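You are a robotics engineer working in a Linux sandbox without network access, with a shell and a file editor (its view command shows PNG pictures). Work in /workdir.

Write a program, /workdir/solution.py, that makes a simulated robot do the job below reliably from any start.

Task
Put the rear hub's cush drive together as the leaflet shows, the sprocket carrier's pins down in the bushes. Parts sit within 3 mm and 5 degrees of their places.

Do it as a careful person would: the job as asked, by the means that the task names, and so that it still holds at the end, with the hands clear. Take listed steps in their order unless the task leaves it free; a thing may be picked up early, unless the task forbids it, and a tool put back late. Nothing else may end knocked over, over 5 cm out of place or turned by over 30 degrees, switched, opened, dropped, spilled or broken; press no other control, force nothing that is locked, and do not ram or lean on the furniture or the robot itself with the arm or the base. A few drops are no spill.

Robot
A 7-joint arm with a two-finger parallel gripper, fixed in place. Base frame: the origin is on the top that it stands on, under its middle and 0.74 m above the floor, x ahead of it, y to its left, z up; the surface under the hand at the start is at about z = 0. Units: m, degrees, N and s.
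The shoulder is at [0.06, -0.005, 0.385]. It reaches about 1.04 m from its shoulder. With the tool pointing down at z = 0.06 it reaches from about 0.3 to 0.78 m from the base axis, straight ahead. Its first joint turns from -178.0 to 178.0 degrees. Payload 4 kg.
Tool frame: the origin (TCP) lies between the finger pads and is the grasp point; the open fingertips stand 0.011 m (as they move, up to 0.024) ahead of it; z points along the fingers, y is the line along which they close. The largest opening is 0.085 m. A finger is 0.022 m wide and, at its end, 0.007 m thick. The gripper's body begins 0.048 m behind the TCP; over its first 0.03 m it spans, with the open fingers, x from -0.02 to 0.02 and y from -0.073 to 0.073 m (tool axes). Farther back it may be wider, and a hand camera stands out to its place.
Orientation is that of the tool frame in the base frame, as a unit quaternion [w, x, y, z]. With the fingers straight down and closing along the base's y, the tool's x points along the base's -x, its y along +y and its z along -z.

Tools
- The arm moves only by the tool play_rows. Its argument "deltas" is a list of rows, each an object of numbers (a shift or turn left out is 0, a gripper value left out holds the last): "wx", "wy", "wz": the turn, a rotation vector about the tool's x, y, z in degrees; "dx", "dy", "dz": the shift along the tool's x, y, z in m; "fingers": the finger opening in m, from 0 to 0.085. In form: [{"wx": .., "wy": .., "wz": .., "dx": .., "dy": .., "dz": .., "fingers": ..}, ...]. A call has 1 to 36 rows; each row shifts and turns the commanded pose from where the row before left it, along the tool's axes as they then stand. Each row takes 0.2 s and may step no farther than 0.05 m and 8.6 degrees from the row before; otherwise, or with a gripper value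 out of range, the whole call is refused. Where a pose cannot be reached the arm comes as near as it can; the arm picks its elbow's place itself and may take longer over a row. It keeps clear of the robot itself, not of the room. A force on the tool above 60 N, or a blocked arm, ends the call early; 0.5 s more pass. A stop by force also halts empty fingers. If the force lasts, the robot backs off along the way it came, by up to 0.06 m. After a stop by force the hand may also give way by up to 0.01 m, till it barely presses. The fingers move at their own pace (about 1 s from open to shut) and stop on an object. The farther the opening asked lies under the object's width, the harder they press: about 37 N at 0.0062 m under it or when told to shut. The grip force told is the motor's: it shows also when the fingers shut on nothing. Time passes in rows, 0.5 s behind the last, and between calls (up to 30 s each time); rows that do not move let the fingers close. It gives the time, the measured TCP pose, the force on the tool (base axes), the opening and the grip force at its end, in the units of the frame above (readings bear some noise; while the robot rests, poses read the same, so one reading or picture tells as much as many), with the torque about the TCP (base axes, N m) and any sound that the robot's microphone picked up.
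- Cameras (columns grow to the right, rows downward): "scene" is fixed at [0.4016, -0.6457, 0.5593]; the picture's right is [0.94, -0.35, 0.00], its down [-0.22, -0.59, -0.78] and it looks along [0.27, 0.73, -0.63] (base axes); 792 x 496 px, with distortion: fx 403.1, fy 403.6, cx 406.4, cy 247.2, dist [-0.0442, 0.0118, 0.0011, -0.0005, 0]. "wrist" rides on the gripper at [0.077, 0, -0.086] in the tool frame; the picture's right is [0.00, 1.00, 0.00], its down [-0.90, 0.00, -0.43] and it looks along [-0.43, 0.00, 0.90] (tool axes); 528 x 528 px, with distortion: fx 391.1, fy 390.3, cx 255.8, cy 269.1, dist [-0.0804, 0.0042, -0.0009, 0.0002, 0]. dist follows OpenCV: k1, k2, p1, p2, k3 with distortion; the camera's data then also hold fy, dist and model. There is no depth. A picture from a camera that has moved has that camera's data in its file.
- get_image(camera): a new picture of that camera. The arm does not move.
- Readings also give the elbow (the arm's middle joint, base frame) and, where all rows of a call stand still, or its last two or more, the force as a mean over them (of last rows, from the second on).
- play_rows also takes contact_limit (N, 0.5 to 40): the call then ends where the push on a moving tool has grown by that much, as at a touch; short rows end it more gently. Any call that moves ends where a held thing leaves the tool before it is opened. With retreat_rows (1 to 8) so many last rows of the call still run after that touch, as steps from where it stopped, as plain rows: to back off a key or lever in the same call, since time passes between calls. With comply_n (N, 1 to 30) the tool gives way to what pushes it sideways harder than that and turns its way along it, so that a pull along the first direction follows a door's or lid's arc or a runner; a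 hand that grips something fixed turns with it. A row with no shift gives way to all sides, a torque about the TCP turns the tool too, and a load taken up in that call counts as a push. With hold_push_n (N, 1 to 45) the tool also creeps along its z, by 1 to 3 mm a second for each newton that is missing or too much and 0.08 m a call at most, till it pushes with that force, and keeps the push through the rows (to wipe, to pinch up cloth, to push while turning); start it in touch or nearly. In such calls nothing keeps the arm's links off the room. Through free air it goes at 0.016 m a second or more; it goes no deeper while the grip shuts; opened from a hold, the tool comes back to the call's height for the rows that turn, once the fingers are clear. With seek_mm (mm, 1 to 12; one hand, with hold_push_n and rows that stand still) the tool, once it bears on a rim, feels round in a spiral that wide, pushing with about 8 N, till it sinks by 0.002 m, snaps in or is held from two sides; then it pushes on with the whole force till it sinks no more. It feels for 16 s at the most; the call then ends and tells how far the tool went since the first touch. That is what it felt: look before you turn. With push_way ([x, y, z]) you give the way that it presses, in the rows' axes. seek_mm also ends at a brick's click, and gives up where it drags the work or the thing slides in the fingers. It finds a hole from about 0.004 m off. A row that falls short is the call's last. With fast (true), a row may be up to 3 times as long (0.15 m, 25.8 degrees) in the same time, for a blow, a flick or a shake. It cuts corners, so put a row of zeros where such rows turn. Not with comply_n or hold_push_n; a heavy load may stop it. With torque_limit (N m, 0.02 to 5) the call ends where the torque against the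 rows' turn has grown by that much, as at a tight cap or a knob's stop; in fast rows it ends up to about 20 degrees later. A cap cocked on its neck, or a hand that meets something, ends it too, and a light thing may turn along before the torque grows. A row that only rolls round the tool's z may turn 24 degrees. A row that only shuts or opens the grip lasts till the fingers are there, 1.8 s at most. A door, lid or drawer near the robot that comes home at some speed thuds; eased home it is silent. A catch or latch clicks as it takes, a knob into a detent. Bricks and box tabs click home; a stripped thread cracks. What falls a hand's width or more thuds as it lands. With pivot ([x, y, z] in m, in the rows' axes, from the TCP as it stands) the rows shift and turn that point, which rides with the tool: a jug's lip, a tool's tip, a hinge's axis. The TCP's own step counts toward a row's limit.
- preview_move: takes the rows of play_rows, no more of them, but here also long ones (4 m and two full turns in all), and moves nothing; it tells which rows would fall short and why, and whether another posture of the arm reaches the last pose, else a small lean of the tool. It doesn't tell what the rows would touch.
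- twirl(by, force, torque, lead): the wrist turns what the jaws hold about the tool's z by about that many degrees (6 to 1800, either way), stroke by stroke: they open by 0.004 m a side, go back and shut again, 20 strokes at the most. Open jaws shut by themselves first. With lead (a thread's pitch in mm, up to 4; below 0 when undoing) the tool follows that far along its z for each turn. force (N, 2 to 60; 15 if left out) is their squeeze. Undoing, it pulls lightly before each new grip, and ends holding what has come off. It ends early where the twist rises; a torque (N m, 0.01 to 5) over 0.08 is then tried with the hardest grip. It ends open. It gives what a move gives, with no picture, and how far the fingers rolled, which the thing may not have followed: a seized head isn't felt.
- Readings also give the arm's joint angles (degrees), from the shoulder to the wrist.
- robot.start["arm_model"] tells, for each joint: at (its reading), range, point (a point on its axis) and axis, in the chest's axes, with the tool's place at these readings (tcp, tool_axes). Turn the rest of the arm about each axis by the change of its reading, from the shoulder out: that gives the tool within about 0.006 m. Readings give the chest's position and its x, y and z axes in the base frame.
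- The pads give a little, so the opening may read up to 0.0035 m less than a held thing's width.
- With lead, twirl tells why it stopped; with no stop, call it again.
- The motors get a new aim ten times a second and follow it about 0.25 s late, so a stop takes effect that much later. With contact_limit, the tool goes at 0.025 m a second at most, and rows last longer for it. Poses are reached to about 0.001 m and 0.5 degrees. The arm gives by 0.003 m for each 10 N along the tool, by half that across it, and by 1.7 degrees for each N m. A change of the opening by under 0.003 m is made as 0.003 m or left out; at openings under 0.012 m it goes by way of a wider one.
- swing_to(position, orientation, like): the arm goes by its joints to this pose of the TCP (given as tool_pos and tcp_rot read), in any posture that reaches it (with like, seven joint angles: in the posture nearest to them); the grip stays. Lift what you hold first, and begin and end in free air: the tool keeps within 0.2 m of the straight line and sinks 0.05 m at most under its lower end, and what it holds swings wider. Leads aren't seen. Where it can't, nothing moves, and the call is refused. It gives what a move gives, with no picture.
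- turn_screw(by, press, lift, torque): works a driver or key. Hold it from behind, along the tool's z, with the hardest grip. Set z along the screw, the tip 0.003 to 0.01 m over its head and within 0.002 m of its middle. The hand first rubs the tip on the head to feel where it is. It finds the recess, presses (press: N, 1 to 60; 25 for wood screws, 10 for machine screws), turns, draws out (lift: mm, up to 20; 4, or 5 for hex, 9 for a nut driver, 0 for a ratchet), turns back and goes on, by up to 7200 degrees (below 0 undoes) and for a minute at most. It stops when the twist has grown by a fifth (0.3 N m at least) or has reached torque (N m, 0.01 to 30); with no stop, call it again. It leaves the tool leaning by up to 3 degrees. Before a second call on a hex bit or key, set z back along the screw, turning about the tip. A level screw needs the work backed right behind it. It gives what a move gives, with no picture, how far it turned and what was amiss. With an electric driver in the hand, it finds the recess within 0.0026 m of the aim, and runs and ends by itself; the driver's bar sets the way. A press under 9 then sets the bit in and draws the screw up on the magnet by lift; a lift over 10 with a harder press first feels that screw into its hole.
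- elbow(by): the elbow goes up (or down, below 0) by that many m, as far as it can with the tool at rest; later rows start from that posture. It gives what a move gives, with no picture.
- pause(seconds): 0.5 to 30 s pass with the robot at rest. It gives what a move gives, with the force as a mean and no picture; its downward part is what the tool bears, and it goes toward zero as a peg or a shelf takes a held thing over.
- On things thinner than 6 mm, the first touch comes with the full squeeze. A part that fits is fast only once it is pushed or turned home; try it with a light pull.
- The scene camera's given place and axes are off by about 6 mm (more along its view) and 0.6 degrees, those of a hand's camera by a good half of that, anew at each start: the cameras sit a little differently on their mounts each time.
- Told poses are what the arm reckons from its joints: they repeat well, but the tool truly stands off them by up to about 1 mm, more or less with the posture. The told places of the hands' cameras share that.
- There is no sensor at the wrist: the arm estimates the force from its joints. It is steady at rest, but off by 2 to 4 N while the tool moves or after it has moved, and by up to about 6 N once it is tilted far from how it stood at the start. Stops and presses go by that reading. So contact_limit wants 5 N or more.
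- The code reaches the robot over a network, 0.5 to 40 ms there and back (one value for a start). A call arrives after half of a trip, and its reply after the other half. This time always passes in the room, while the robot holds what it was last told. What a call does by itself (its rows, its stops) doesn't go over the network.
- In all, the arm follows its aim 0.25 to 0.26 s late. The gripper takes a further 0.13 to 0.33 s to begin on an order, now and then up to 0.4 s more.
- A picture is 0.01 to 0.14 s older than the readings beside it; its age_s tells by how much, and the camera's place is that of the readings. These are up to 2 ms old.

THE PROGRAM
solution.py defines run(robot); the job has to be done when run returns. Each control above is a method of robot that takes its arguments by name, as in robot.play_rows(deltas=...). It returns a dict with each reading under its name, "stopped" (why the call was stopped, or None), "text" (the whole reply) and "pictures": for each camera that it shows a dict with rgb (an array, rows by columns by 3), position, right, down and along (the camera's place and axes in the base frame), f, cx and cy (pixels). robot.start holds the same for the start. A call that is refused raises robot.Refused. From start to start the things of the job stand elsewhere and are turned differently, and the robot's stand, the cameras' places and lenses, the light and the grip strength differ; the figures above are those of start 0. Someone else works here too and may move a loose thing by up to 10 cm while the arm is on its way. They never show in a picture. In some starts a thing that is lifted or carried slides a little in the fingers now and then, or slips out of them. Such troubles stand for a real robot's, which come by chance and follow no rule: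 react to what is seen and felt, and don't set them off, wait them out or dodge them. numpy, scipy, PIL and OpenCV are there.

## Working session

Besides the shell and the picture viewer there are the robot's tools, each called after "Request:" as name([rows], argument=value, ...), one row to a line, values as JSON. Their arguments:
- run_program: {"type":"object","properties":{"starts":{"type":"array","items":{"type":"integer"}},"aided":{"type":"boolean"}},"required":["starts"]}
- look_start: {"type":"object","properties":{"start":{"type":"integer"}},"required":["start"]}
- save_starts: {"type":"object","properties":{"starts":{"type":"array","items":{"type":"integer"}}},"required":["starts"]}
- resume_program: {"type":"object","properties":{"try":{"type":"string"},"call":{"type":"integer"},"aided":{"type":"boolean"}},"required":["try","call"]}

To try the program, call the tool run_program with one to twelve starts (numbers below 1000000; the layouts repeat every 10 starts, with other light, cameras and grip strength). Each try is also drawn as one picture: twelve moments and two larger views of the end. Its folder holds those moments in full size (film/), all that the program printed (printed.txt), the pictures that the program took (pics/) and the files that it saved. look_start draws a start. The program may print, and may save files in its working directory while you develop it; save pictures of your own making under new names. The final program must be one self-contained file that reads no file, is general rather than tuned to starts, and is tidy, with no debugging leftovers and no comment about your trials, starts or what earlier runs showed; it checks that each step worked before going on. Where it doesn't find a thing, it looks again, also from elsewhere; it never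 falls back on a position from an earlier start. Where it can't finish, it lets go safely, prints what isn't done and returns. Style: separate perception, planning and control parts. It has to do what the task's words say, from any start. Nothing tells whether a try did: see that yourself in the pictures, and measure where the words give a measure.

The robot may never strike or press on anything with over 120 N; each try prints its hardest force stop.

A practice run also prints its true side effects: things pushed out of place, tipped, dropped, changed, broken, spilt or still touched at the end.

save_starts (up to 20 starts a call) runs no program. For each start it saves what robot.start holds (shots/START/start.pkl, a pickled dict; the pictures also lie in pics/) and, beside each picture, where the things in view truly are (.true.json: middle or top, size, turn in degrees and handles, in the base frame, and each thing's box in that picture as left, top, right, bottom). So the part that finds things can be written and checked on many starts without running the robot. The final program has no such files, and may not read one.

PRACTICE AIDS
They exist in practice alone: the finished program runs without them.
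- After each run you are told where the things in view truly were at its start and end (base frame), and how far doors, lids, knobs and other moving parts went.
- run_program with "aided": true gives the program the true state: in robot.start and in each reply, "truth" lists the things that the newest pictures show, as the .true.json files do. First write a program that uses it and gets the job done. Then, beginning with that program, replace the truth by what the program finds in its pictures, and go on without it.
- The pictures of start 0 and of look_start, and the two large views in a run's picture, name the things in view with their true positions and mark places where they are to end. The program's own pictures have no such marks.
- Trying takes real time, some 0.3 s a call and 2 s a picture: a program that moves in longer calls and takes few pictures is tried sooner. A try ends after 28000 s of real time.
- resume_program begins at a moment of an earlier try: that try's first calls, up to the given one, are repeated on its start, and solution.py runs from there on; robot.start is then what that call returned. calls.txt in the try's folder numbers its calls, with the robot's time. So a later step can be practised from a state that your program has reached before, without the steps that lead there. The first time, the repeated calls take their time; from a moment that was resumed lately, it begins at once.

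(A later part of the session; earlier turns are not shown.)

View /workdir/pics/m1.png

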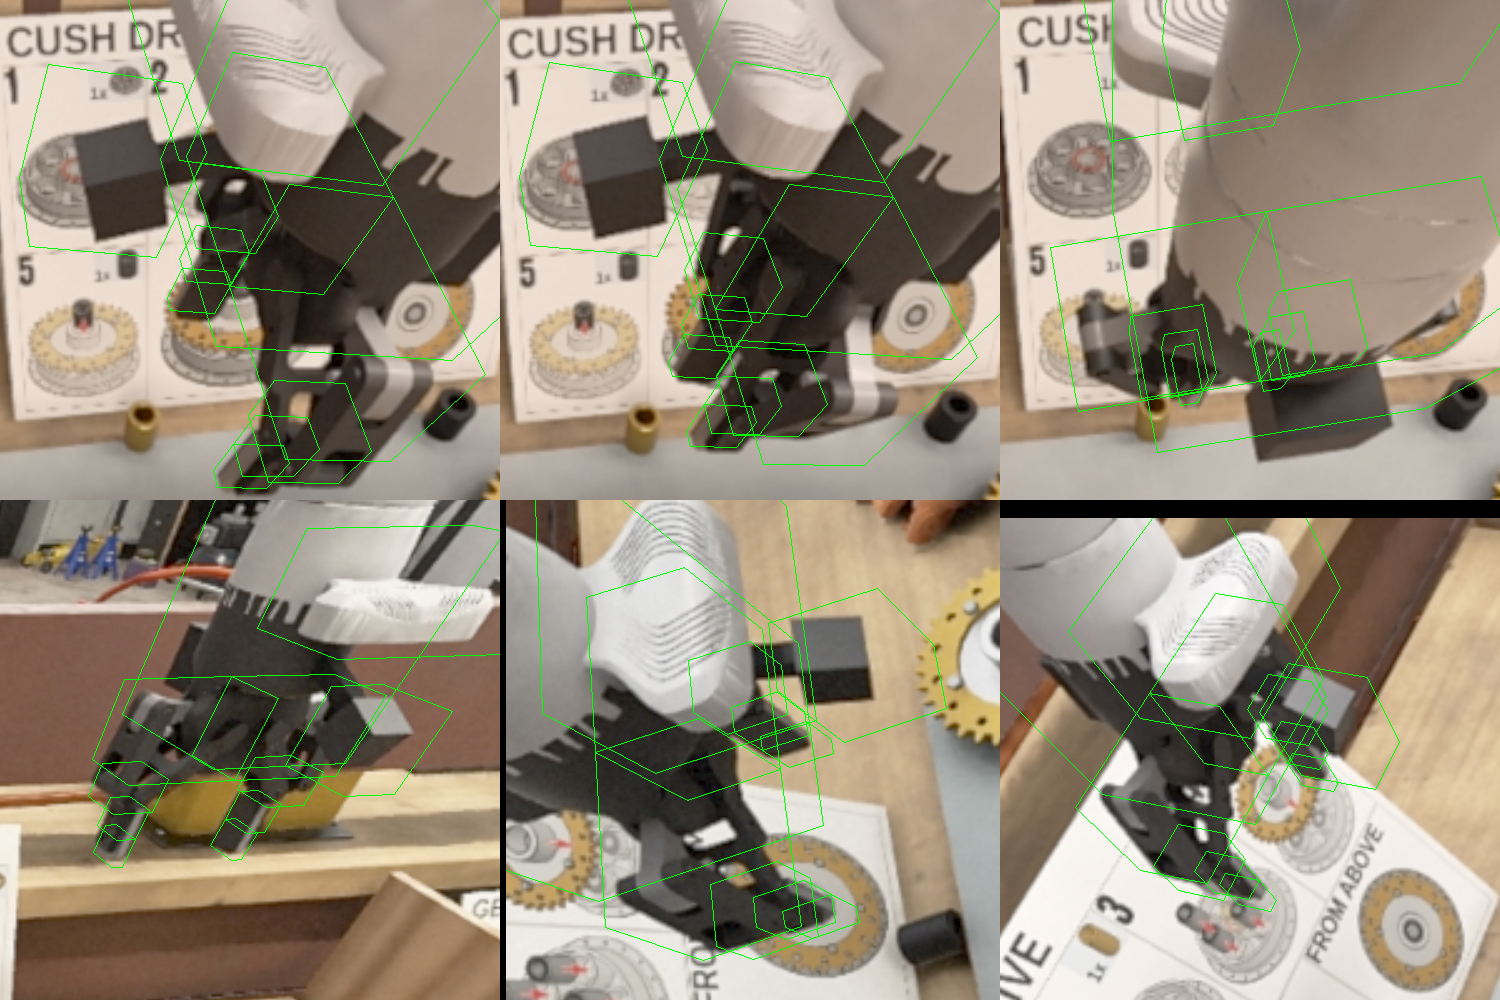

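```bash
cd /workdir
mkdir -p src; cat > src/a_model.py <<'EOF'
"""Assemble a rear hub's cush drive in the leaflet's order.

The brass tube goes into the hub's centre, five bushes into its pockets, the
sprocket carrier's pins into the bushes and the black spacer into the carrier.
Lengths are in metres and angles in degrees, in the robot's base frame.
"""
from dataclasses import dataclass, replace
from functools import lru_cache
from itertools import product

import cv2
import numpy as np
from scipy.spatial.transform import Rotation


# =============================================================================
# The kit and the hand
# =============================================================================

@dataclass(frozen=True)
class Kind:
    """A kind of part. Its own frame has z along the axis, with 0 at mid-height."""
    name: str
    radius: float       # where it is gripped
    length: float
    bore: float         # radius
    grip_depth: float = 0.0


TUBE = Kind("brass distance tube", 0.013, 0.038, 0.009, 0.015)
BUSH = Kind("cush bush", 0.015, 0.030, 0.0063, 0.014)
SPACER = Kind("black axle spacer", 0.0155, 0.036, 0.009, 0.014)
CARRIER = Kind("sprocket carrier", 0.025, 0.050, 0.0164, 0.013)
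HUB = Kind("rear wheel hub", 0.0713, 0.032, 0.0141)
SMALL_KINDS = (TUBE, BUSH, SPACER)

BOARD_SIZE = np.array([0.58, 0.29])
BOARD_TOP = 0.012
HUB_TOP = BOARD_TOP + HUB.length
HUB_FLANGE = 0.084          # radius
POCKET_CIRCLE = 0.047       # radius; the carrier's pins share it
POCKET_DEPTH = 0.020
PIN_LENGTH = 0.018
SPACER_DEPTH = 0.024        # of its seat in the carrier's boss
SPROCKET_RADIUS = 0.079
SPROCKET_FACE = 0.007       # height in the carrier's frame
LEAFLET_WIDTH, LEAFLET_HEIGHT, LEAFLET_RUN, LEAFLET_DEPTH = 0.422, 0.265, 0.155, 0.2

STAND_PLATE = (np.array([-0.16, -0.135, 0.055]), np.array([0.135, 0.21, 0.1]))
FULL_OPENING = 0.085
PAD_HALF_WIDTH = 0.011
UP = np.array([0.0, 0.0, 1.0])


def unit(v):
    return v / np.maximum(np.linalg.norm(v, axis=-1, keepdims=True), 1e-12)


def turn(axes, angles):
    return Rotation.from_euler(axes, angles, degrees=True).as_matrix()


def wrap(angle, period=360.0):
    return (angle + period / 2) % period - period / 2


def spokes(count, phase=0.0):
    """Unit vectors spread evenly round the z axis."""
    a = np.radians(phase + np.arange(count) * 360.0 / count)
    return np.stack([np.cos(a), np.sin(a), np.zeros(count)], axis=1)


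def frame_along(axis):
    """A frame whose z is this axis and whose y is level."""
    y = unit(np.cross(UP, axis)) if abs(axis[2]) < 0.99999 else np.array([0.0, 1.0, 0.0])
    return np.column_stack([np.cross(y, axis), y, axis])


@dataclass(eq=False)
class Body:
    """A part and its pose. On the hub and the carrier, x points at a pocket or a pin."""
    kind: Kind
    pos: np.ndarray
    rot: np.ndarray

    @property
    def axis(self):
        return self.rot[:, 2]

    @property
    def tilt(self):
        return np.degrees(np.arccos(min(abs(self.axis[2]), 1.0)))

    @property
    def yaw(self):
        return np.degrees(np.arctan2(self.rot[1, 0], self.rot[0, 0]))

    def to_world(self, points):
        return np.asarray(points) @ self.rot.T + self.pos

    def out_of(self, origin, axes):
        """This body, given in a frame, as seen from outside that frame."""
        return Body(self.kind, origin + axes @ self.pos, axes @ self.rot)

    def into(self, origin, axes):
        return Body(self.kind, (self.pos - origin) @ axes, axes.T @ self.rot)

    def drums(self):
        """Coaxial cylinders (radius, low end, high end) that enclose the body."""
        half = self.kind.length / 2
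        if self.kind is CARRIER:
            return [(CARRIER.radius, 0.0, half), (SPROCKET_RADIUS, PIN_LENGTH - half, SPROCKET_FACE + 0.002),
                    (POCKET_CIRCLE + 0.008, -half, 0.0)]
        if self.kind is HUB:
            return [(HUB.radius, -half, half), (HUB_FLANGE, -half, 0.008 - half)]
        return [(self.kind.radius, -half, half)]

    def outline_points(self):
        return self.to_world(np.vstack([radius * spokes(int(8 + 300 * radius)) + z * UP
                                        for radius, low, high in self.drums() for z in (low, high)]))

    def distance(self, points):
        offset = points - self.pos
        along = offset @ self.axis
        across = np.sqrt(np.maximum(np.einsum("...i,...i", offset, offset) - along ** 2, 0.0))
        return np.min([corner_distance(across - radius, np.abs(along - (low + high) / 2) - (high - low) / 2)
                       for radius, low, high in self.drums()], axis=0)


def corner_distance(*gaps):
    """Signed distance from a solid, given the signed gaps to its faces along square axes."""
    outside = np.sqrt(sum(np.maximum(gap, 0.0) ** 2 for gap in gaps))
    return outside + np.minimum(np.max(gaps, axis=0), 0.0)


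@dataclass(eq=False)
class Footprint:
    """Where the board (its middle) or the leaflet (the middle of its foot) stands."""
    xy: np.ndarray
    yaw: float      # of the board's length, or of the way that the leaflet leans

    def local(self, points):
        return (points - np.append(self.xy, 0.0)) @ turn("z", self.yaw)

    def to_world(self, points):
        return np.asarray(points) @ turn("z", self.yaw).T + np.append(self.xy, 0.0)


def fingertip_reach(opening):
    """How far the fingertips stand ahead of the TCP."""
    return float(np.interp(opening, [0.03, 0.05, 0.07, FULL_OPENING], [0.0238, 0.0211, 0.0162, 0.011]))


def finger_boxes(opening):
    """Boxes (x range, y range, z range) round both fingers, from the tips back, in the tool frame."""
    inner, tip = opening / 2, fingertip_reach(opening)
    finger = [((-PAD_HALF_WIDTH, PAD_HALF_WIDTH), (inner, inner + 0.008), (tip - 0.02, tip)),
              ((-PAD_HALF_WIDTH, PAD_HALF_WIDTH), (inner, inner + 0.014), (tip - 0.04, tip - 0.02)),
              ((-0.014, 0.014), (inner, inner + 0.028), (tip - 0.062, tip - 0.04)),
              ((-0.02, 0.02), (0.0, 0.066 + 0.2 * inner), (-0.1, tip - 0.062))]
    return [(x, (side * y[0], side * y[1]), z) for x, y, z in finger for side in (1, -1)]


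HAND_BOXES = [((-0.038, 0.038), (-0.038, 0.038), (-0.14, -0.07)),       # gripper body
              ((-0.058, -0.03), (-0.02, 0.02), (-0.14, -0.095)),        # its connector
              ((0.04, 0.1), (-0.014, 0.014), (-0.114, -0.08)),          # hand camera
              ((0.03, 0.08), (-0.048, 0.048), (-0.18, -0.14)),          # vision module
              ((-0.045, 0.045), (-0.045, 0.045), (-0.35, -0.14))]       # wrist
CAMERA_IN_TOOL = np.array([0.077, 0.0, -0.086])
EOF
cat > src/c_planning.py <<'EOF'
# =============================================================================
# Planning
#
# A tool pose is [x, y, z, heading, roll, lean]; arrays may hold many of them.
# The heading is that of the tool's -x and a positive lean points the fingers
# that way. Headings lie within one turn below the arm's azimuth, which keeps
# moves between them away from the last joint's end stop.
# =============================================================================

FINGERS_DOWN = np.diag([-1.0, 1.0, -1.0])
SHOULDER = np.array([0.06, 0.0, 0.385])
UPPER_ARM, FOREARM, WRIST_TO_TCP = 0.4208, 0.3143, 0.3095
TRANSIT_MARGIN = 0.012
STANDOFF = 0.06


def tool_axes(poses):
    angles = np.asarray(poses)[..., 3:] * [1, 1, -1]
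    return turn("ZXY", angles) @ FINGERS_DOWN


def azimuth(points):
    """Direction from the shoulder, continuous all round the arm's front and sides."""
    return np.degrees(np.arctan2(points[..., 1] - SHOULDER[1], points[..., 0] - SHOULDER[0]))


def as_poses(positions, axes, near=None):
    angles = Rotation.from_matrix(axes @ FINGERS_DOWN).as_euler("ZXY", degrees=True) * [1, 1, -1]
    middle = azimuth(positions - WRIST_TO_TCP * axes[..., 2]) - 180 if near is None else near
    angles[..., 0] = middle + wrap(angles[..., 0] - middle)
    return np.concatenate([np.broadcast_to(positions, angles.shape), angles], axis=-1)


def shifted(poses, by):
    moved = np.array(poses, float)
    moved[..., :3] += by
    return moved


def backed_off(poses, by):
    return shifted(poses, -by * tool_axes(poses)[..., 2])


def steps_between(way, stride, twist):
    """Poses along the straight legs of a way, no farther apart than a stride and a twist."""
    poses = [np.asarray(way[0], float)[None]]
    for a, b in zip(way, way[1:]):
        count = np.ceil(max(np.linalg.norm(b[:3] - a[:3]) / stride,
                            np.hypot(abs(b[3] - a[3]) + abs(b[5] - a[5]) / 2, np.linalg.norm(b[4:] - a[4:])) / twist))
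        poses.append(np.linspace(a, b, int(count) + 1)[1:])
    return np.vstack(poses)


def strain(poses, slack=0.0):
    """How awkward poses are for the arm with its elbow up; infinite where they are out of reach."""
    axes = tool_axes(poses)
    tool_y, tool_z = axes[..., 1], axes[..., 2]
    wrist = poses[..., :3] - WRIST_TO_TCP * tool_z
    span = np.linalg.norm(wrist - SHOULDER, axis=-1)
    out = unit(wrist - SHOULDER)
    sideways = unit(np.cross(UP, out))
    cosine = np.clip((span ** 2 + FOREARM ** 2 - UPPER_ARM ** 2) / (2 * span * FOREARM), -1, 1)[..., None]
    forearm = cosine * out + np.sqrt(1 - cosine ** 2) * np.cross(sideways, out)
    hinge = np.cross(forearm, tool_z)
    bend = np.degrees(np.arccos(np.clip(np.sum(forearm * tool_z, -1), -1, 1)))
    inward_bend = np.degrees(np.arcsin(np.clip(np.sum(hinge * sideways, -1), -1, 1)))
    hinge = hinge + 0.4 * sideways
    twist = np.degrees(np.arctan2(np.sum(np.cross(tool_y, hinge) * tool_z, -1), np.sum(tool_y * hinge, -1)))
    rough = poses[..., 3] - azimuth(wrist)
    last_joint = np.abs(180 + rough + wrap(twist - rough))
    cost = (np.maximum(span - 0.69, 0) / 0.03 + np.maximum(0.28 - span, 0) / 0.03 + np.maximum(bend - 95, 0) / 15
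            + np.maximum(last_joint - 110, 0) / 30 + np.maximum(15 - inward_bend, 0) / 25)
    within = ((span < 0.728 + 0.004 * slack) & (span > 0.252 - 0.006 * slack) & (bend < 112 + 4 * slack)
              & (last_joint < 155 + 40 * slack) & (inward_bend > -25 - 15 * slack))
    return np.where(within, cost, np.inf)


@lru_cache(maxsize=None)
def hand_points(opening_mm):
    """Points on the hand's skin and the extra room that each needs for its spacing."""
    points, padding = [], []
    for index, box in enumerate(finger_boxes(opening_mm / 1000) + HAND_BOXES):
        spacing, pad = (0.006, 0.0) if index < 2 else (0.01, 0.001) if index < 6 else (0.022, 0.006)
        grid = np.array(list(product(*[np.linspace(a, b, int(np.ceil(abs(b - a) / spacing)) + 1) for a, b in box])))
        skin = np.any([np.isclose(grid[:, i], end) for i in range(3) for end in box[i]], axis=0)
        points.append(grid[skin])
        padding.append(np.full(skin.sum(), pad))
    return np.vstack(points), np.concatenate(padding)


@dataclass(eq=False)
class Seat:
    """Where a part is to end, and the height at which it begins to go in."""
    target: Body
    mouth: float


def seats_of(hub):
    """The seats, in the leaflet's order."""
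    def seat(kind, xy, foot, mouth):
        return Seat(Body(kind, np.append(xy, foot + kind.length / 2), turn("z", hub.yaw)), mouth)

    floor = HUB_TOP - POCKET_DEPTH
    bush_top = floor + BUSH.length
    boss_top = bush_top - PIN_LENGTH + CARRIER.length
    return [seat(TUBE, hub.pos[:2], floor, HUB_TOP),
            *[seat(BUSH, p[:2], floor, HUB_TOP) for p in hub.to_world(POCKET_CIRCLE * spokes(5))],
            seat(CARRIER, hub.pos[:2], bush_top - PIN_LENGTH, bush_top),
            seat(SPACER, hub.pos[:2], boss_top - SPACER_DEPTH, boss_top)]


class Scene:
    """What is known to stand on the bench."""

    def __init__(self):
        self.hub = self.board = self.leaflet = None
        self.loose = []
        self.filled = set()     # indices into the seats

    @property
    def seats(self):
        return seats_of(self.hub)

    def fitted(self):
        return [seat.target for index, seat in enumerate(self.seats) if index in self.filled] if self.hub else []

    def bodies(self, without=None):
        return [body for body in [self.hub, *self.fitted(), *self.loose] if body is not None and body is not without]

    def distance(self, points, without=None):
        """Distance of points from the nearest obstacle."""
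        low, high = STAND_PLATE
        gaps = [points[..., 2], corner_distance(*np.moveaxis(np.abs(points - (low + high) / 2) - (high - low) / 2, -1, 0))]
        if self.board:
            x, y, z = np.moveaxis(self.board.local(points), -1, 0)
            gaps.append(corner_distance(np.abs(x) - BOARD_SIZE[0] / 2, np.abs(y) - BOARD_SIZE[1] / 2, z - BOARD_TOP))
        if self.leaflet:
            x, y, z = np.moveaxis(self.leaflet.local(points), -1, 0)
            face = (z * LEAFLET_RUN - x * LEAFLET_HEIGHT) / np.hypot(LEAFLET_RUN, LEAFLET_HEIGHT)
            gaps.append(np.max([face, np.abs(y) - LEAFLET_WIDTH / 2, z - LEAFLET_HEIGHT], axis=0) - 0.002)
            gaps.append(LEAFLET_DEPTH - x)
        else:
            gaps.append(points[..., 2] - LEAFLET_HEIGHT)
        gap = np.min(gaps, axis=0)
        low_down = points[..., 2] < 0.16
        for body in self.bodies(without):
            gap[low_down] = np.minimum(gap[low_down], body.distance(points[low_down]))
        return gap

    def clearance(self, poses, opening, held=None, without=None):
        """The least room round the hand, and round what it holds, at each pose."""
        points, padding = hand_points(round(opening * 1000))
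        if held:
            outline = held.outline_points()
            points, padding = np.vstack([points, outline]), np.append(padding, np.full(len(outline), 0.002))
        poses = np.atleast_2d(poses)
        room = [self.distance(points @ np.swapaxes(tool_axes(some), 1, 2) + some[:, None, :3], without) - padding
                for some in np.array_split(poses, len(poses) // 100 + 1)]
        return np.vstack(room).min(axis=1)


def plan_route(scene, start, goal, opening, held=None):
    """The lowest clear way between two poses, as a list of poses, or None."""
    margin = min(TRANSIT_MARGIN, scene.clearance([start, goal], opening, held).min() - 0.002)
    for rise in (None, 0.0, 0.02, 0.04, 0.07, 0.11, 0.16, 0.24):
        a, b = start.copy(), goal.copy()
        if rise is not None:
            a[2] = b[2] = max(a[2], b[2]) + rise
        middle = (a + b) / 2
        middle[:2] = SHOULDER[:2] + 0.48 * unit(middle[:2] - SHOULDER[:2])
        for via in ([], [np.append(b[:3], a[3:])], [np.append(a[:3], b[3:])],
                    [np.append(middle[:3], a[3:]), np.append(middle[:3], b[3:])]):
            way = [start, a, *via, b, goal]
            poses = steps_between(way, 0.015, 6)
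            if np.isfinite(strain(poses[1:], slack=1)).all() and scene.clearance(poses, opening, held).min() >= margin:
                return way
    return None


def effort(poses, start):
    """A small cost for turning the hand away from how it stands."""
    return np.linalg.norm(poses[..., 3:] - start[3:], axis=-1) / 300


def best_first(costs, count=8):
    return [index for index in np.argsort(costs)[:count] if np.isfinite(costs[index])]


def plan_views(scene, target, distance, start, opening, heading=None, slant=10.0):
    """Poses, best first, from which the hand camera sees a point above the fingers.

    The slant is the wanted angle between the line of sight and the vertical.
    """
    sight = unit(np.array([-0.3, 0.0, 0.95]))
    axes = tool_axes(np.array([[0, 0, 0, h, 0, lean] for h in range(0, 360, 15) for lean in range(-48, 25, 8)], float))
    cameras = target - distance * axes @ sight
    poses = as_poses(cameras - axes @ CAMERA_IN_TOOL, axes)
    cost = strain(poses) + np.abs(np.degrees(np.arccos(-(axes @ sight)[:, 2])) - slant) / 15
    cost += effort(poses, start) if heading is None else np.abs(wrap(poses[:, 3] - heading)) / 25
    keep = np.isfinite(cost)
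    poses, cameras, cost = poses[keep], cameras[keep], cost[keep]
    if not len(poses):
        return []
    lines = np.linspace(target + 0.05 * unit(cameras - target), cameras, 12)
    cost[(scene.clearance(poses, opening) < 0.02) | (scene.distance(lines).min(axis=0) < 0)] = np.inf
    return [poses[index] for index in best_first(cost)]


@dataclass(eq=False)
class Grasp:
    pose: np.ndarray
    width: float        # of the part between the pads
    opening: float      # of the jaws on the way in
    held: Body          # the part in the tool frame, its z towards the end that is to be the top

    def following(self, before, after):
        """The same grasp on a part whose measured pose has changed a little."""
        axis = after.axis * np.sign(after.axis @ before.axis)
        swing = Rotation.align_vectors([axis], [before.axis])[0].as_matrix()
        position = after.pos + swing @ (self.pose[:3] - before.pos)
        return replace(self, pose=as_poses(position, swing @ tool_axes(self.pose), near=self.pose[3]))


def side_grips(part, ends, spins, leans, places):
    """Grips across a part. Yields its frame, the tool's axes in that frame and the fingertips' place.

    A place is a height on the part's axis and how far the fingertips go on beyond it.
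    """
    for end, spin, lean, (height, beyond) in product(ends, spins, leans, places):
        frame = part.rot if part.kind is CARRIER else frame_along(end * part.axis)
        axes = turn("ZY", [spin, -lean]) @ FINGERS_DOWN
        yield frame, axes, height * UP + beyond * axes[:, 2], 2 * part.kind.radius


def end_grips(part):
    """Grips on a lying part's two faces."""
    for end, spin, beyond in product((1, -1), range(0, 360, 15), (0.007, 0.003, -0.002)):
        axes = turn("ZX", [spin, 90])
        yield frame_along(end * part.axis), axes, beyond * axes[:, 2], part.kind.length


def grips_for(part, purpose):
    """Grips to 'fit' a part in its seat, to 'stand' it on end or to 'shift' it as it lies; each with a cost."""
    up = 1 if part.axis[2] >= 0 else -1
    if purpose == "fit":
        for lean in range(-32, 33, 8):
            depth = part.kind.grip_depth - 0.007 * abs(np.sin(np.radians(lean)))
            for grip in side_grips(part, [up], range(0, 360, 15), [lean], [(part.kind.length / 2 - depth, 0.0)]):
                yield *grip, abs(lean) / 12
        return
    spins = [side + roll for side in (0, 180) for roll in (-18, -12, -6, 0, 6, 12, 18)]
    leans = (-64, -56, -48, -40, -32, 26, 32, 38, 44) if purpose == "stand" else range(-90, 91, 15)
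    for place, cost in (((-0.004, 0.002), 0.0), ((-0.004, -0.001), 0.3), ((-0.005, -0.004), 0.9), ((0.001, 0.002), 0.3)):
        for grip in side_grips(part, (1, -1), spins if part.tilt > 45 else range(0, 360, 15), leans, [place]):
            yield *grip, cost
    if purpose == "shift" and part.tilt > 45:
        for grip in end_grips(part):
            yield *grip, 0.5


def plan_grasps(scene, part, purpose, start):
    """Clear grasps within reach, best first."""
    frames, local, tips, widths, cost = map(np.array, zip(*grips_for(part, purpose)))
    axes = frames @ local
    tcps = tips - np.array([fingertip_reach(width) for width in widths])[:, None] * local[..., 2]
    downward = np.flatnonzero((axes[:, 2, 2] < -0.4) & (np.abs(axes[:, 2, 1]) < 0.45))
    if not len(downward):
        return []
    poses = as_poses(part.pos + np.einsum("nij,nj->ni", frames, tcps)[downward], axes[downward])
    cost = (cost[downward] + strain(poses) + 0.3 * strain(backed_off(poses, STANDOFF), slack=1)
            + np.abs(poses[:, 4]) / 10 + effort(poses, start))
    ranked = []
    for i in best_first(cost, 400):
        k = downward[i]
        if len(ranked) >= 8 and cost[i] > sorted(entry[0] for entry in ranked)[7]:
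            break
        for extra, penalty in ((0.016, 0.0), (0.008, 1.0)):
            opening = widths[k] + extra
            closing = shifted(poses[i], (fingertip_reach(widths[k]) - fingertip_reach(opening)) * axes[k, :, 2])
            way = [closing] + [backed_off(poses[i], by) for by in (0.012, 0.03, STANDOFF)] + [shifted(poses[i], 0.03 * UP)]
            room = scene.clearance(way, opening, without=part).min()
            if room > 0.0012:
                held = Body(part.kind, -tcps[k] @ local[k], local[k].T)
                ranked.append((cost[i] + penalty + max(0.005 - room, 0) / 0.002, Grasp(poses[i], widths[k], opening, held)))
                break
    return [grasp for _, grasp in sorted(ranked, key=lambda entry: entry[0])[:8]]


def pose_to_hold(held, target, near=None):
    """The tool pose that brings a held part to a target pose."""
    axes = target.rot @ held.rot.T
    return as_poses(target.pos - axes @ held.pos, axes, near)


def plan_hovers(scene, held, seat, start, width, height):
    """Poses, best first, that hold a part upright with its foot at a height over its seat's mouth."""
    kind = held.kind
    spins = seat.target.yaw + np.arange(0, 360, 72 if kind is CARRIER else 15)
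    centre = np.append(seat.target.pos[:2], seat.mouth + height + kind.length / 2)
    poses = np.array([pose_to_hold(held, Body(kind, centre, turn("z", spin))) for spin in spins])
    entered = shifted(poses, -(height + 0.008) * UP)
    room = scene.clearance(entered, width + 0.01)
    cost = strain(poses) + effort(poses, start) + np.where(room > 0.001, np.maximum(0.004 - room, 0) / 0.002, np.inf)
    return [poses[index] for index in best_first(cost)]


def plan_set_downs(scene, held, rot, start, width):
    """Poses, best first, that rest a held part, turned from rot about the vertical, on a free spot of the board."""
    grid = np.array(list(product(*[np.arange(0.035 - side / 2, side / 2 - 0.03, 0.02) for side in BOARD_SIZE], [0.0])))
    spots = scene.board.to_world(grid)
    outline = Body(held.kind, np.zeros(3), rot).outline_points()
    spots[:, 2] = BOARD_TOP - outline[:, 2].min()
    girth = np.linalg.norm(outline[:, :2], axis=1).max()
    room = scene.distance(np.column_stack([spots[:, :2], np.full(len(spots), 0.2)]))
    for body in scene.bodies():
        room = np.minimum(room, body.distance(spots) - girth)
    room = np.minimum(room, 0.02 + (BOARD_SIZE / 2 - np.abs(grid[:, :2])).min(axis=1) - girth)
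    reach = np.linalg.norm(spots[:, :2] - SHOULDER[:2], axis=1)
    cost = (np.where(room > 0.015, np.maximum(0.05 - room, 0) / 0.015, np.inf) + np.maximum(np.abs(reach - 0.52) - 0.1, 0) / 0.03
            + np.linalg.norm(spots[:, :2] - start[:2], axis=1) / 0.3)
    chosen = best_first(cost, 25)
    if not chosen:
        return []
    poses = np.array([pose_to_hold(held, Body(held.kind, spots[index], turn("z", spin) @ rot))
                      for index in chosen for spin in range(0, 360, 20)])
    cost = np.repeat(cost[chosen], 18) + strain(poses) + effort(poses, start)
    chosen = best_first(cost, 150)
    if not chosen:
        return []
    poses, cost = poses[chosen], cost[chosen]
    bare = Scene()
    bare.board, bare.leaflet = scene.board, scene.leaflet
    room = np.minimum(scene.clearance(poses, width + 0.016), scene.clearance(backed_off(poses, STANDOFF), width + 0.016))
    cost += np.where(room > 0.001, np.maximum(bare.clearance(poses, width + 0.016) - room, 0) / 0.001, np.inf)
    return [poses[index] for index in best_first(cost)]
EOF
cat > dev/tplan.py <<'EOF'
import json,time,sys
for f in ('a_model','c_planning'): exec(open(f'/workdir/src/{f}.py').read(),globals())
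KINDS={k.name:k for k in (TUBE,BUSH,SPACER,CARRIER,HUB)}
def body_of(t):
    k=KINDS[t['name']]; c=np.array(t['centre'],float)
    if k in (HUB,CARRIER): return Body(k,c,turn('z',t['yaw']+90))
    if t['tilt']>45: return Body(k,c,frame_along(turn('z',t['yaw'])@[0,1.,0]))
    return Body(k,c,np.eye(3))
def true_scene(things):
    s=Scene()
    for t in things:
        if t['name']=='rear hub board': s.board=Footprint(np.array(t['centre'][:2]),t['yaw'])
        elif t['name']=='cush drive leaflet': y=t['yaw']+90; s.leaflet=Footprint(np.array(t['centre'][:2])-.096*spokes(1,y)[0,:2],y)
        elif t['name']==HUB.name: s.hub=body_of(t)
        elif t['name'] in KINDS: s.loose.append(body_of(t))
    return s
def layout(i):
    import glob,os
    T={}
    for d in glob.glob('/workdir/shots/*'):
        if int(os.path.basename(d))%10==i:
            for f in glob.glob(d+'/pics/*.true.json'):
                for t in json.load(open(f))['things']: T[(t['name'],tuple(t['centre']))]=t
    return list(T.values())
if __name__=='__main__':
    json.dump([layout(i) for i in range(10)],open('/workdir/dev/layouts.json','w'))
    np.set_printoptions(precision=3,suppress=True)
    for i in range(10):
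        s=true_scene(layout(i)); start=np.array([.25,.4,.2,-110,0,0.]); print('==',i,len(s.loose))
        for p in s.loose:
            t0=time.time(); pur='fit' if p.tilt<20 else 'stand'
            g=plan_grasps(s,p,pur,start)
            if not g: pur='shift'; g=plan_grasps(s,p,pur,start)
            if not g: print('NONE',p); continue
            g=g[0]
            if pur!='fit' or abs(g.pose[5])>1:
                print(p.kind.name[:6],p.pos,pur,g.pose[3:].round(),round(g.opening,3),'room',s.clearance(g.pose,g.opening,without=p),strain(g.pose).round(2),end=' ')
                if pur!='fit':
                    d=plan_set_downs(s,g.held,np.eye(3) if pur=='stand' else tool_axes(g.pose)@g.held.rot,g.pose,g.width); print('->',d[0] if d else None,end=' ')
                print(round(time.time()-t0,1))
EOF
python3 dev/tplan.py
```

```text
== 0 8
sprock [0.287 0.148 0.037] fit [-126.    0.    8.] 0.066 room [0.04] 0.11 0.0
== 1 8
cush b [0.465 0.703 0.015] stand [-178.    0.  -46.] 0.046 room [0.004] 1.26 -> [   0.388    0.492    0.044 -240.       0.      44.   ] 0.4
cush b [0.211 0.704 0.027] fit [-105.    0.   -8.] 0.046 room [0.018] 0.0 0.0
cush b [0.365 0.64  0.027] fit [-105.    0.   -8.] 0.046 room [0.007] 0.0 0.0
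== 2 8
cush b [0.057 0.529 0.015] stand [-177.    0.   26.] 0.046 room [0.01] 0.0 -> [   0.112    0.618    0.033 -160.       0.     -64.   ] 0.2
cush b [0.066 0.696 0.015] stand [-179.   -6.   26.] 0.046 room [0.007] 0.0 -> [   0.112    0.616    0.033 -154.       0.     -64.   ] 0.2
cush b [0.419 0.704 0.015] stand [-3. 12. 26.] 0.046 room [0.007] 0.0 -> None 0.2
== 3 8
brass  [0.454 0.377 0.013] stand [ 0.  0. 26.] 0.042 room [0.008] 0.49 -> [   0.362    0.552    0.037 -200.       0.     -64.   ] 0.3
cush b [0.308 0.753 0.015] stand [-269.    0.   34.] 0.046 room [0.007] 1.04 -> [   0.343    0.571    0.035 -200.       0.     -56.   ] 0.3
cush b [0.377 0.692 0.027] fit [-105.    0.  -16.] 0.046 room [0.017] 0.0 0.0
cush b [0.123 0.55  0.015] stand [-180.    0.   26.] 0.046 room [0.01] 0.0 -> None 0.2
cush b [0.365 0.64  0.027] fit [-105.    0.   -8.] 0.046 room [0.018] 0.0 0.0
== 4 8
cush b [0.152 0.717 0.027] fit [-105.    0.   -8.] 0.046 room [0.018] 0.0 0.0
cush b [0.278 0.694 0.027] fit [-105.    0.   -8.] 0.046 room [0.018] 0.0 0.0
cush b [0.345 0.755 0.015] stand [-267.    0.   34.] 0.046 room [0.007] 0.79 -> [   0.273    0.571    0.035 -200.       0.     -56.   ] 0.3
cush b [0.358 0.651 0.027] fit [-105.    0.   -8.] 0.046 room [0.018] 0.0 0.0
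== 5 8
cush b [0.235 0.702 0.027] fit [-105.    0.   -8.] 0.046 room [0.018] 0.0 0.0
cush b [0.306 0.759 0.015] stand [-267.    0.   34.] 0.046 room [0.007] 0.89 -> [   0.149    0.645    0.037 -180.       0.     -56.   ] 0.3
== 6 8
cush b [0.124 0.654 0.015] stand [-181.    0.   26.] 0.046 room [0.01] 0.0 -> None 0.2
== 7 8
cush b [0.189 0.709 0.027] fit [-105.    0.   -8.] 0.046 room [0.018] 0.0 0.0
cush b [0.254 0.809 0.015] stand [-93.   0. -46.] 0.046 room [0.006] 0.86 -> [  0.246   0.6     0.039 -20.      0.     44.   ] 0.3
cush b [0.265 0.69  0.027] fit [-105.    0.   -8.] 0.046 room [0.018] 0.0 0.0
== 8 8
brass  [0.354 0.614 0.013] stand [-0.  0. 26.] 0.042 room [0.008] 0.0 -> None 0.2
cush b [0.019 0.692 0.015] stand [-182.    0.   26.] 0.046 room [0.01] 0.27 -> [   0.06     0.545    0.033 -180.       0.     -64.   ] 0.2
cush b [0.121 0.71  0.027] fit [-105.    0.   -8.] 0.046 room [0.018] 0.0 0.0
sprock [0.242 0.151 0.036] fit [-119.    0.    8.] 0.066 room [0.036] 0.37 0.0
black  [0.354 0.335 0.015] stand [-1.  0. 26.] 0.047 room [0.01] 0.83 -> None 0.4
== 9 8
cush b [0.244 0.807 0.015] stand [-94.   6. -46.] 0.046 room [0.006] 1.0 -> [  0.395   0.412   0.041 -74.      0.     44.   ] 0.4
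cush b [0.319 0.765 0.027] fit [-105.   -0.  -24.] 0.046 room [0.016] 0.0 0.0
cush b [0.151 0.723 0.027] fit [-105.    0.   -8.] 0.046 room [0.018] 0.0 0.0
cush b [0.314 0.69  0.027] fit [-105.    0.   -8.] 0.046 room [0.018] 0.0 0.0
black  [0.454 0.307 0.015] stand [-1.  0. 26.] 0.047 room [0.006] 0.87 -> [   0.397    0.334    0.035 -260.       0.     -64.   ] 0.4
```

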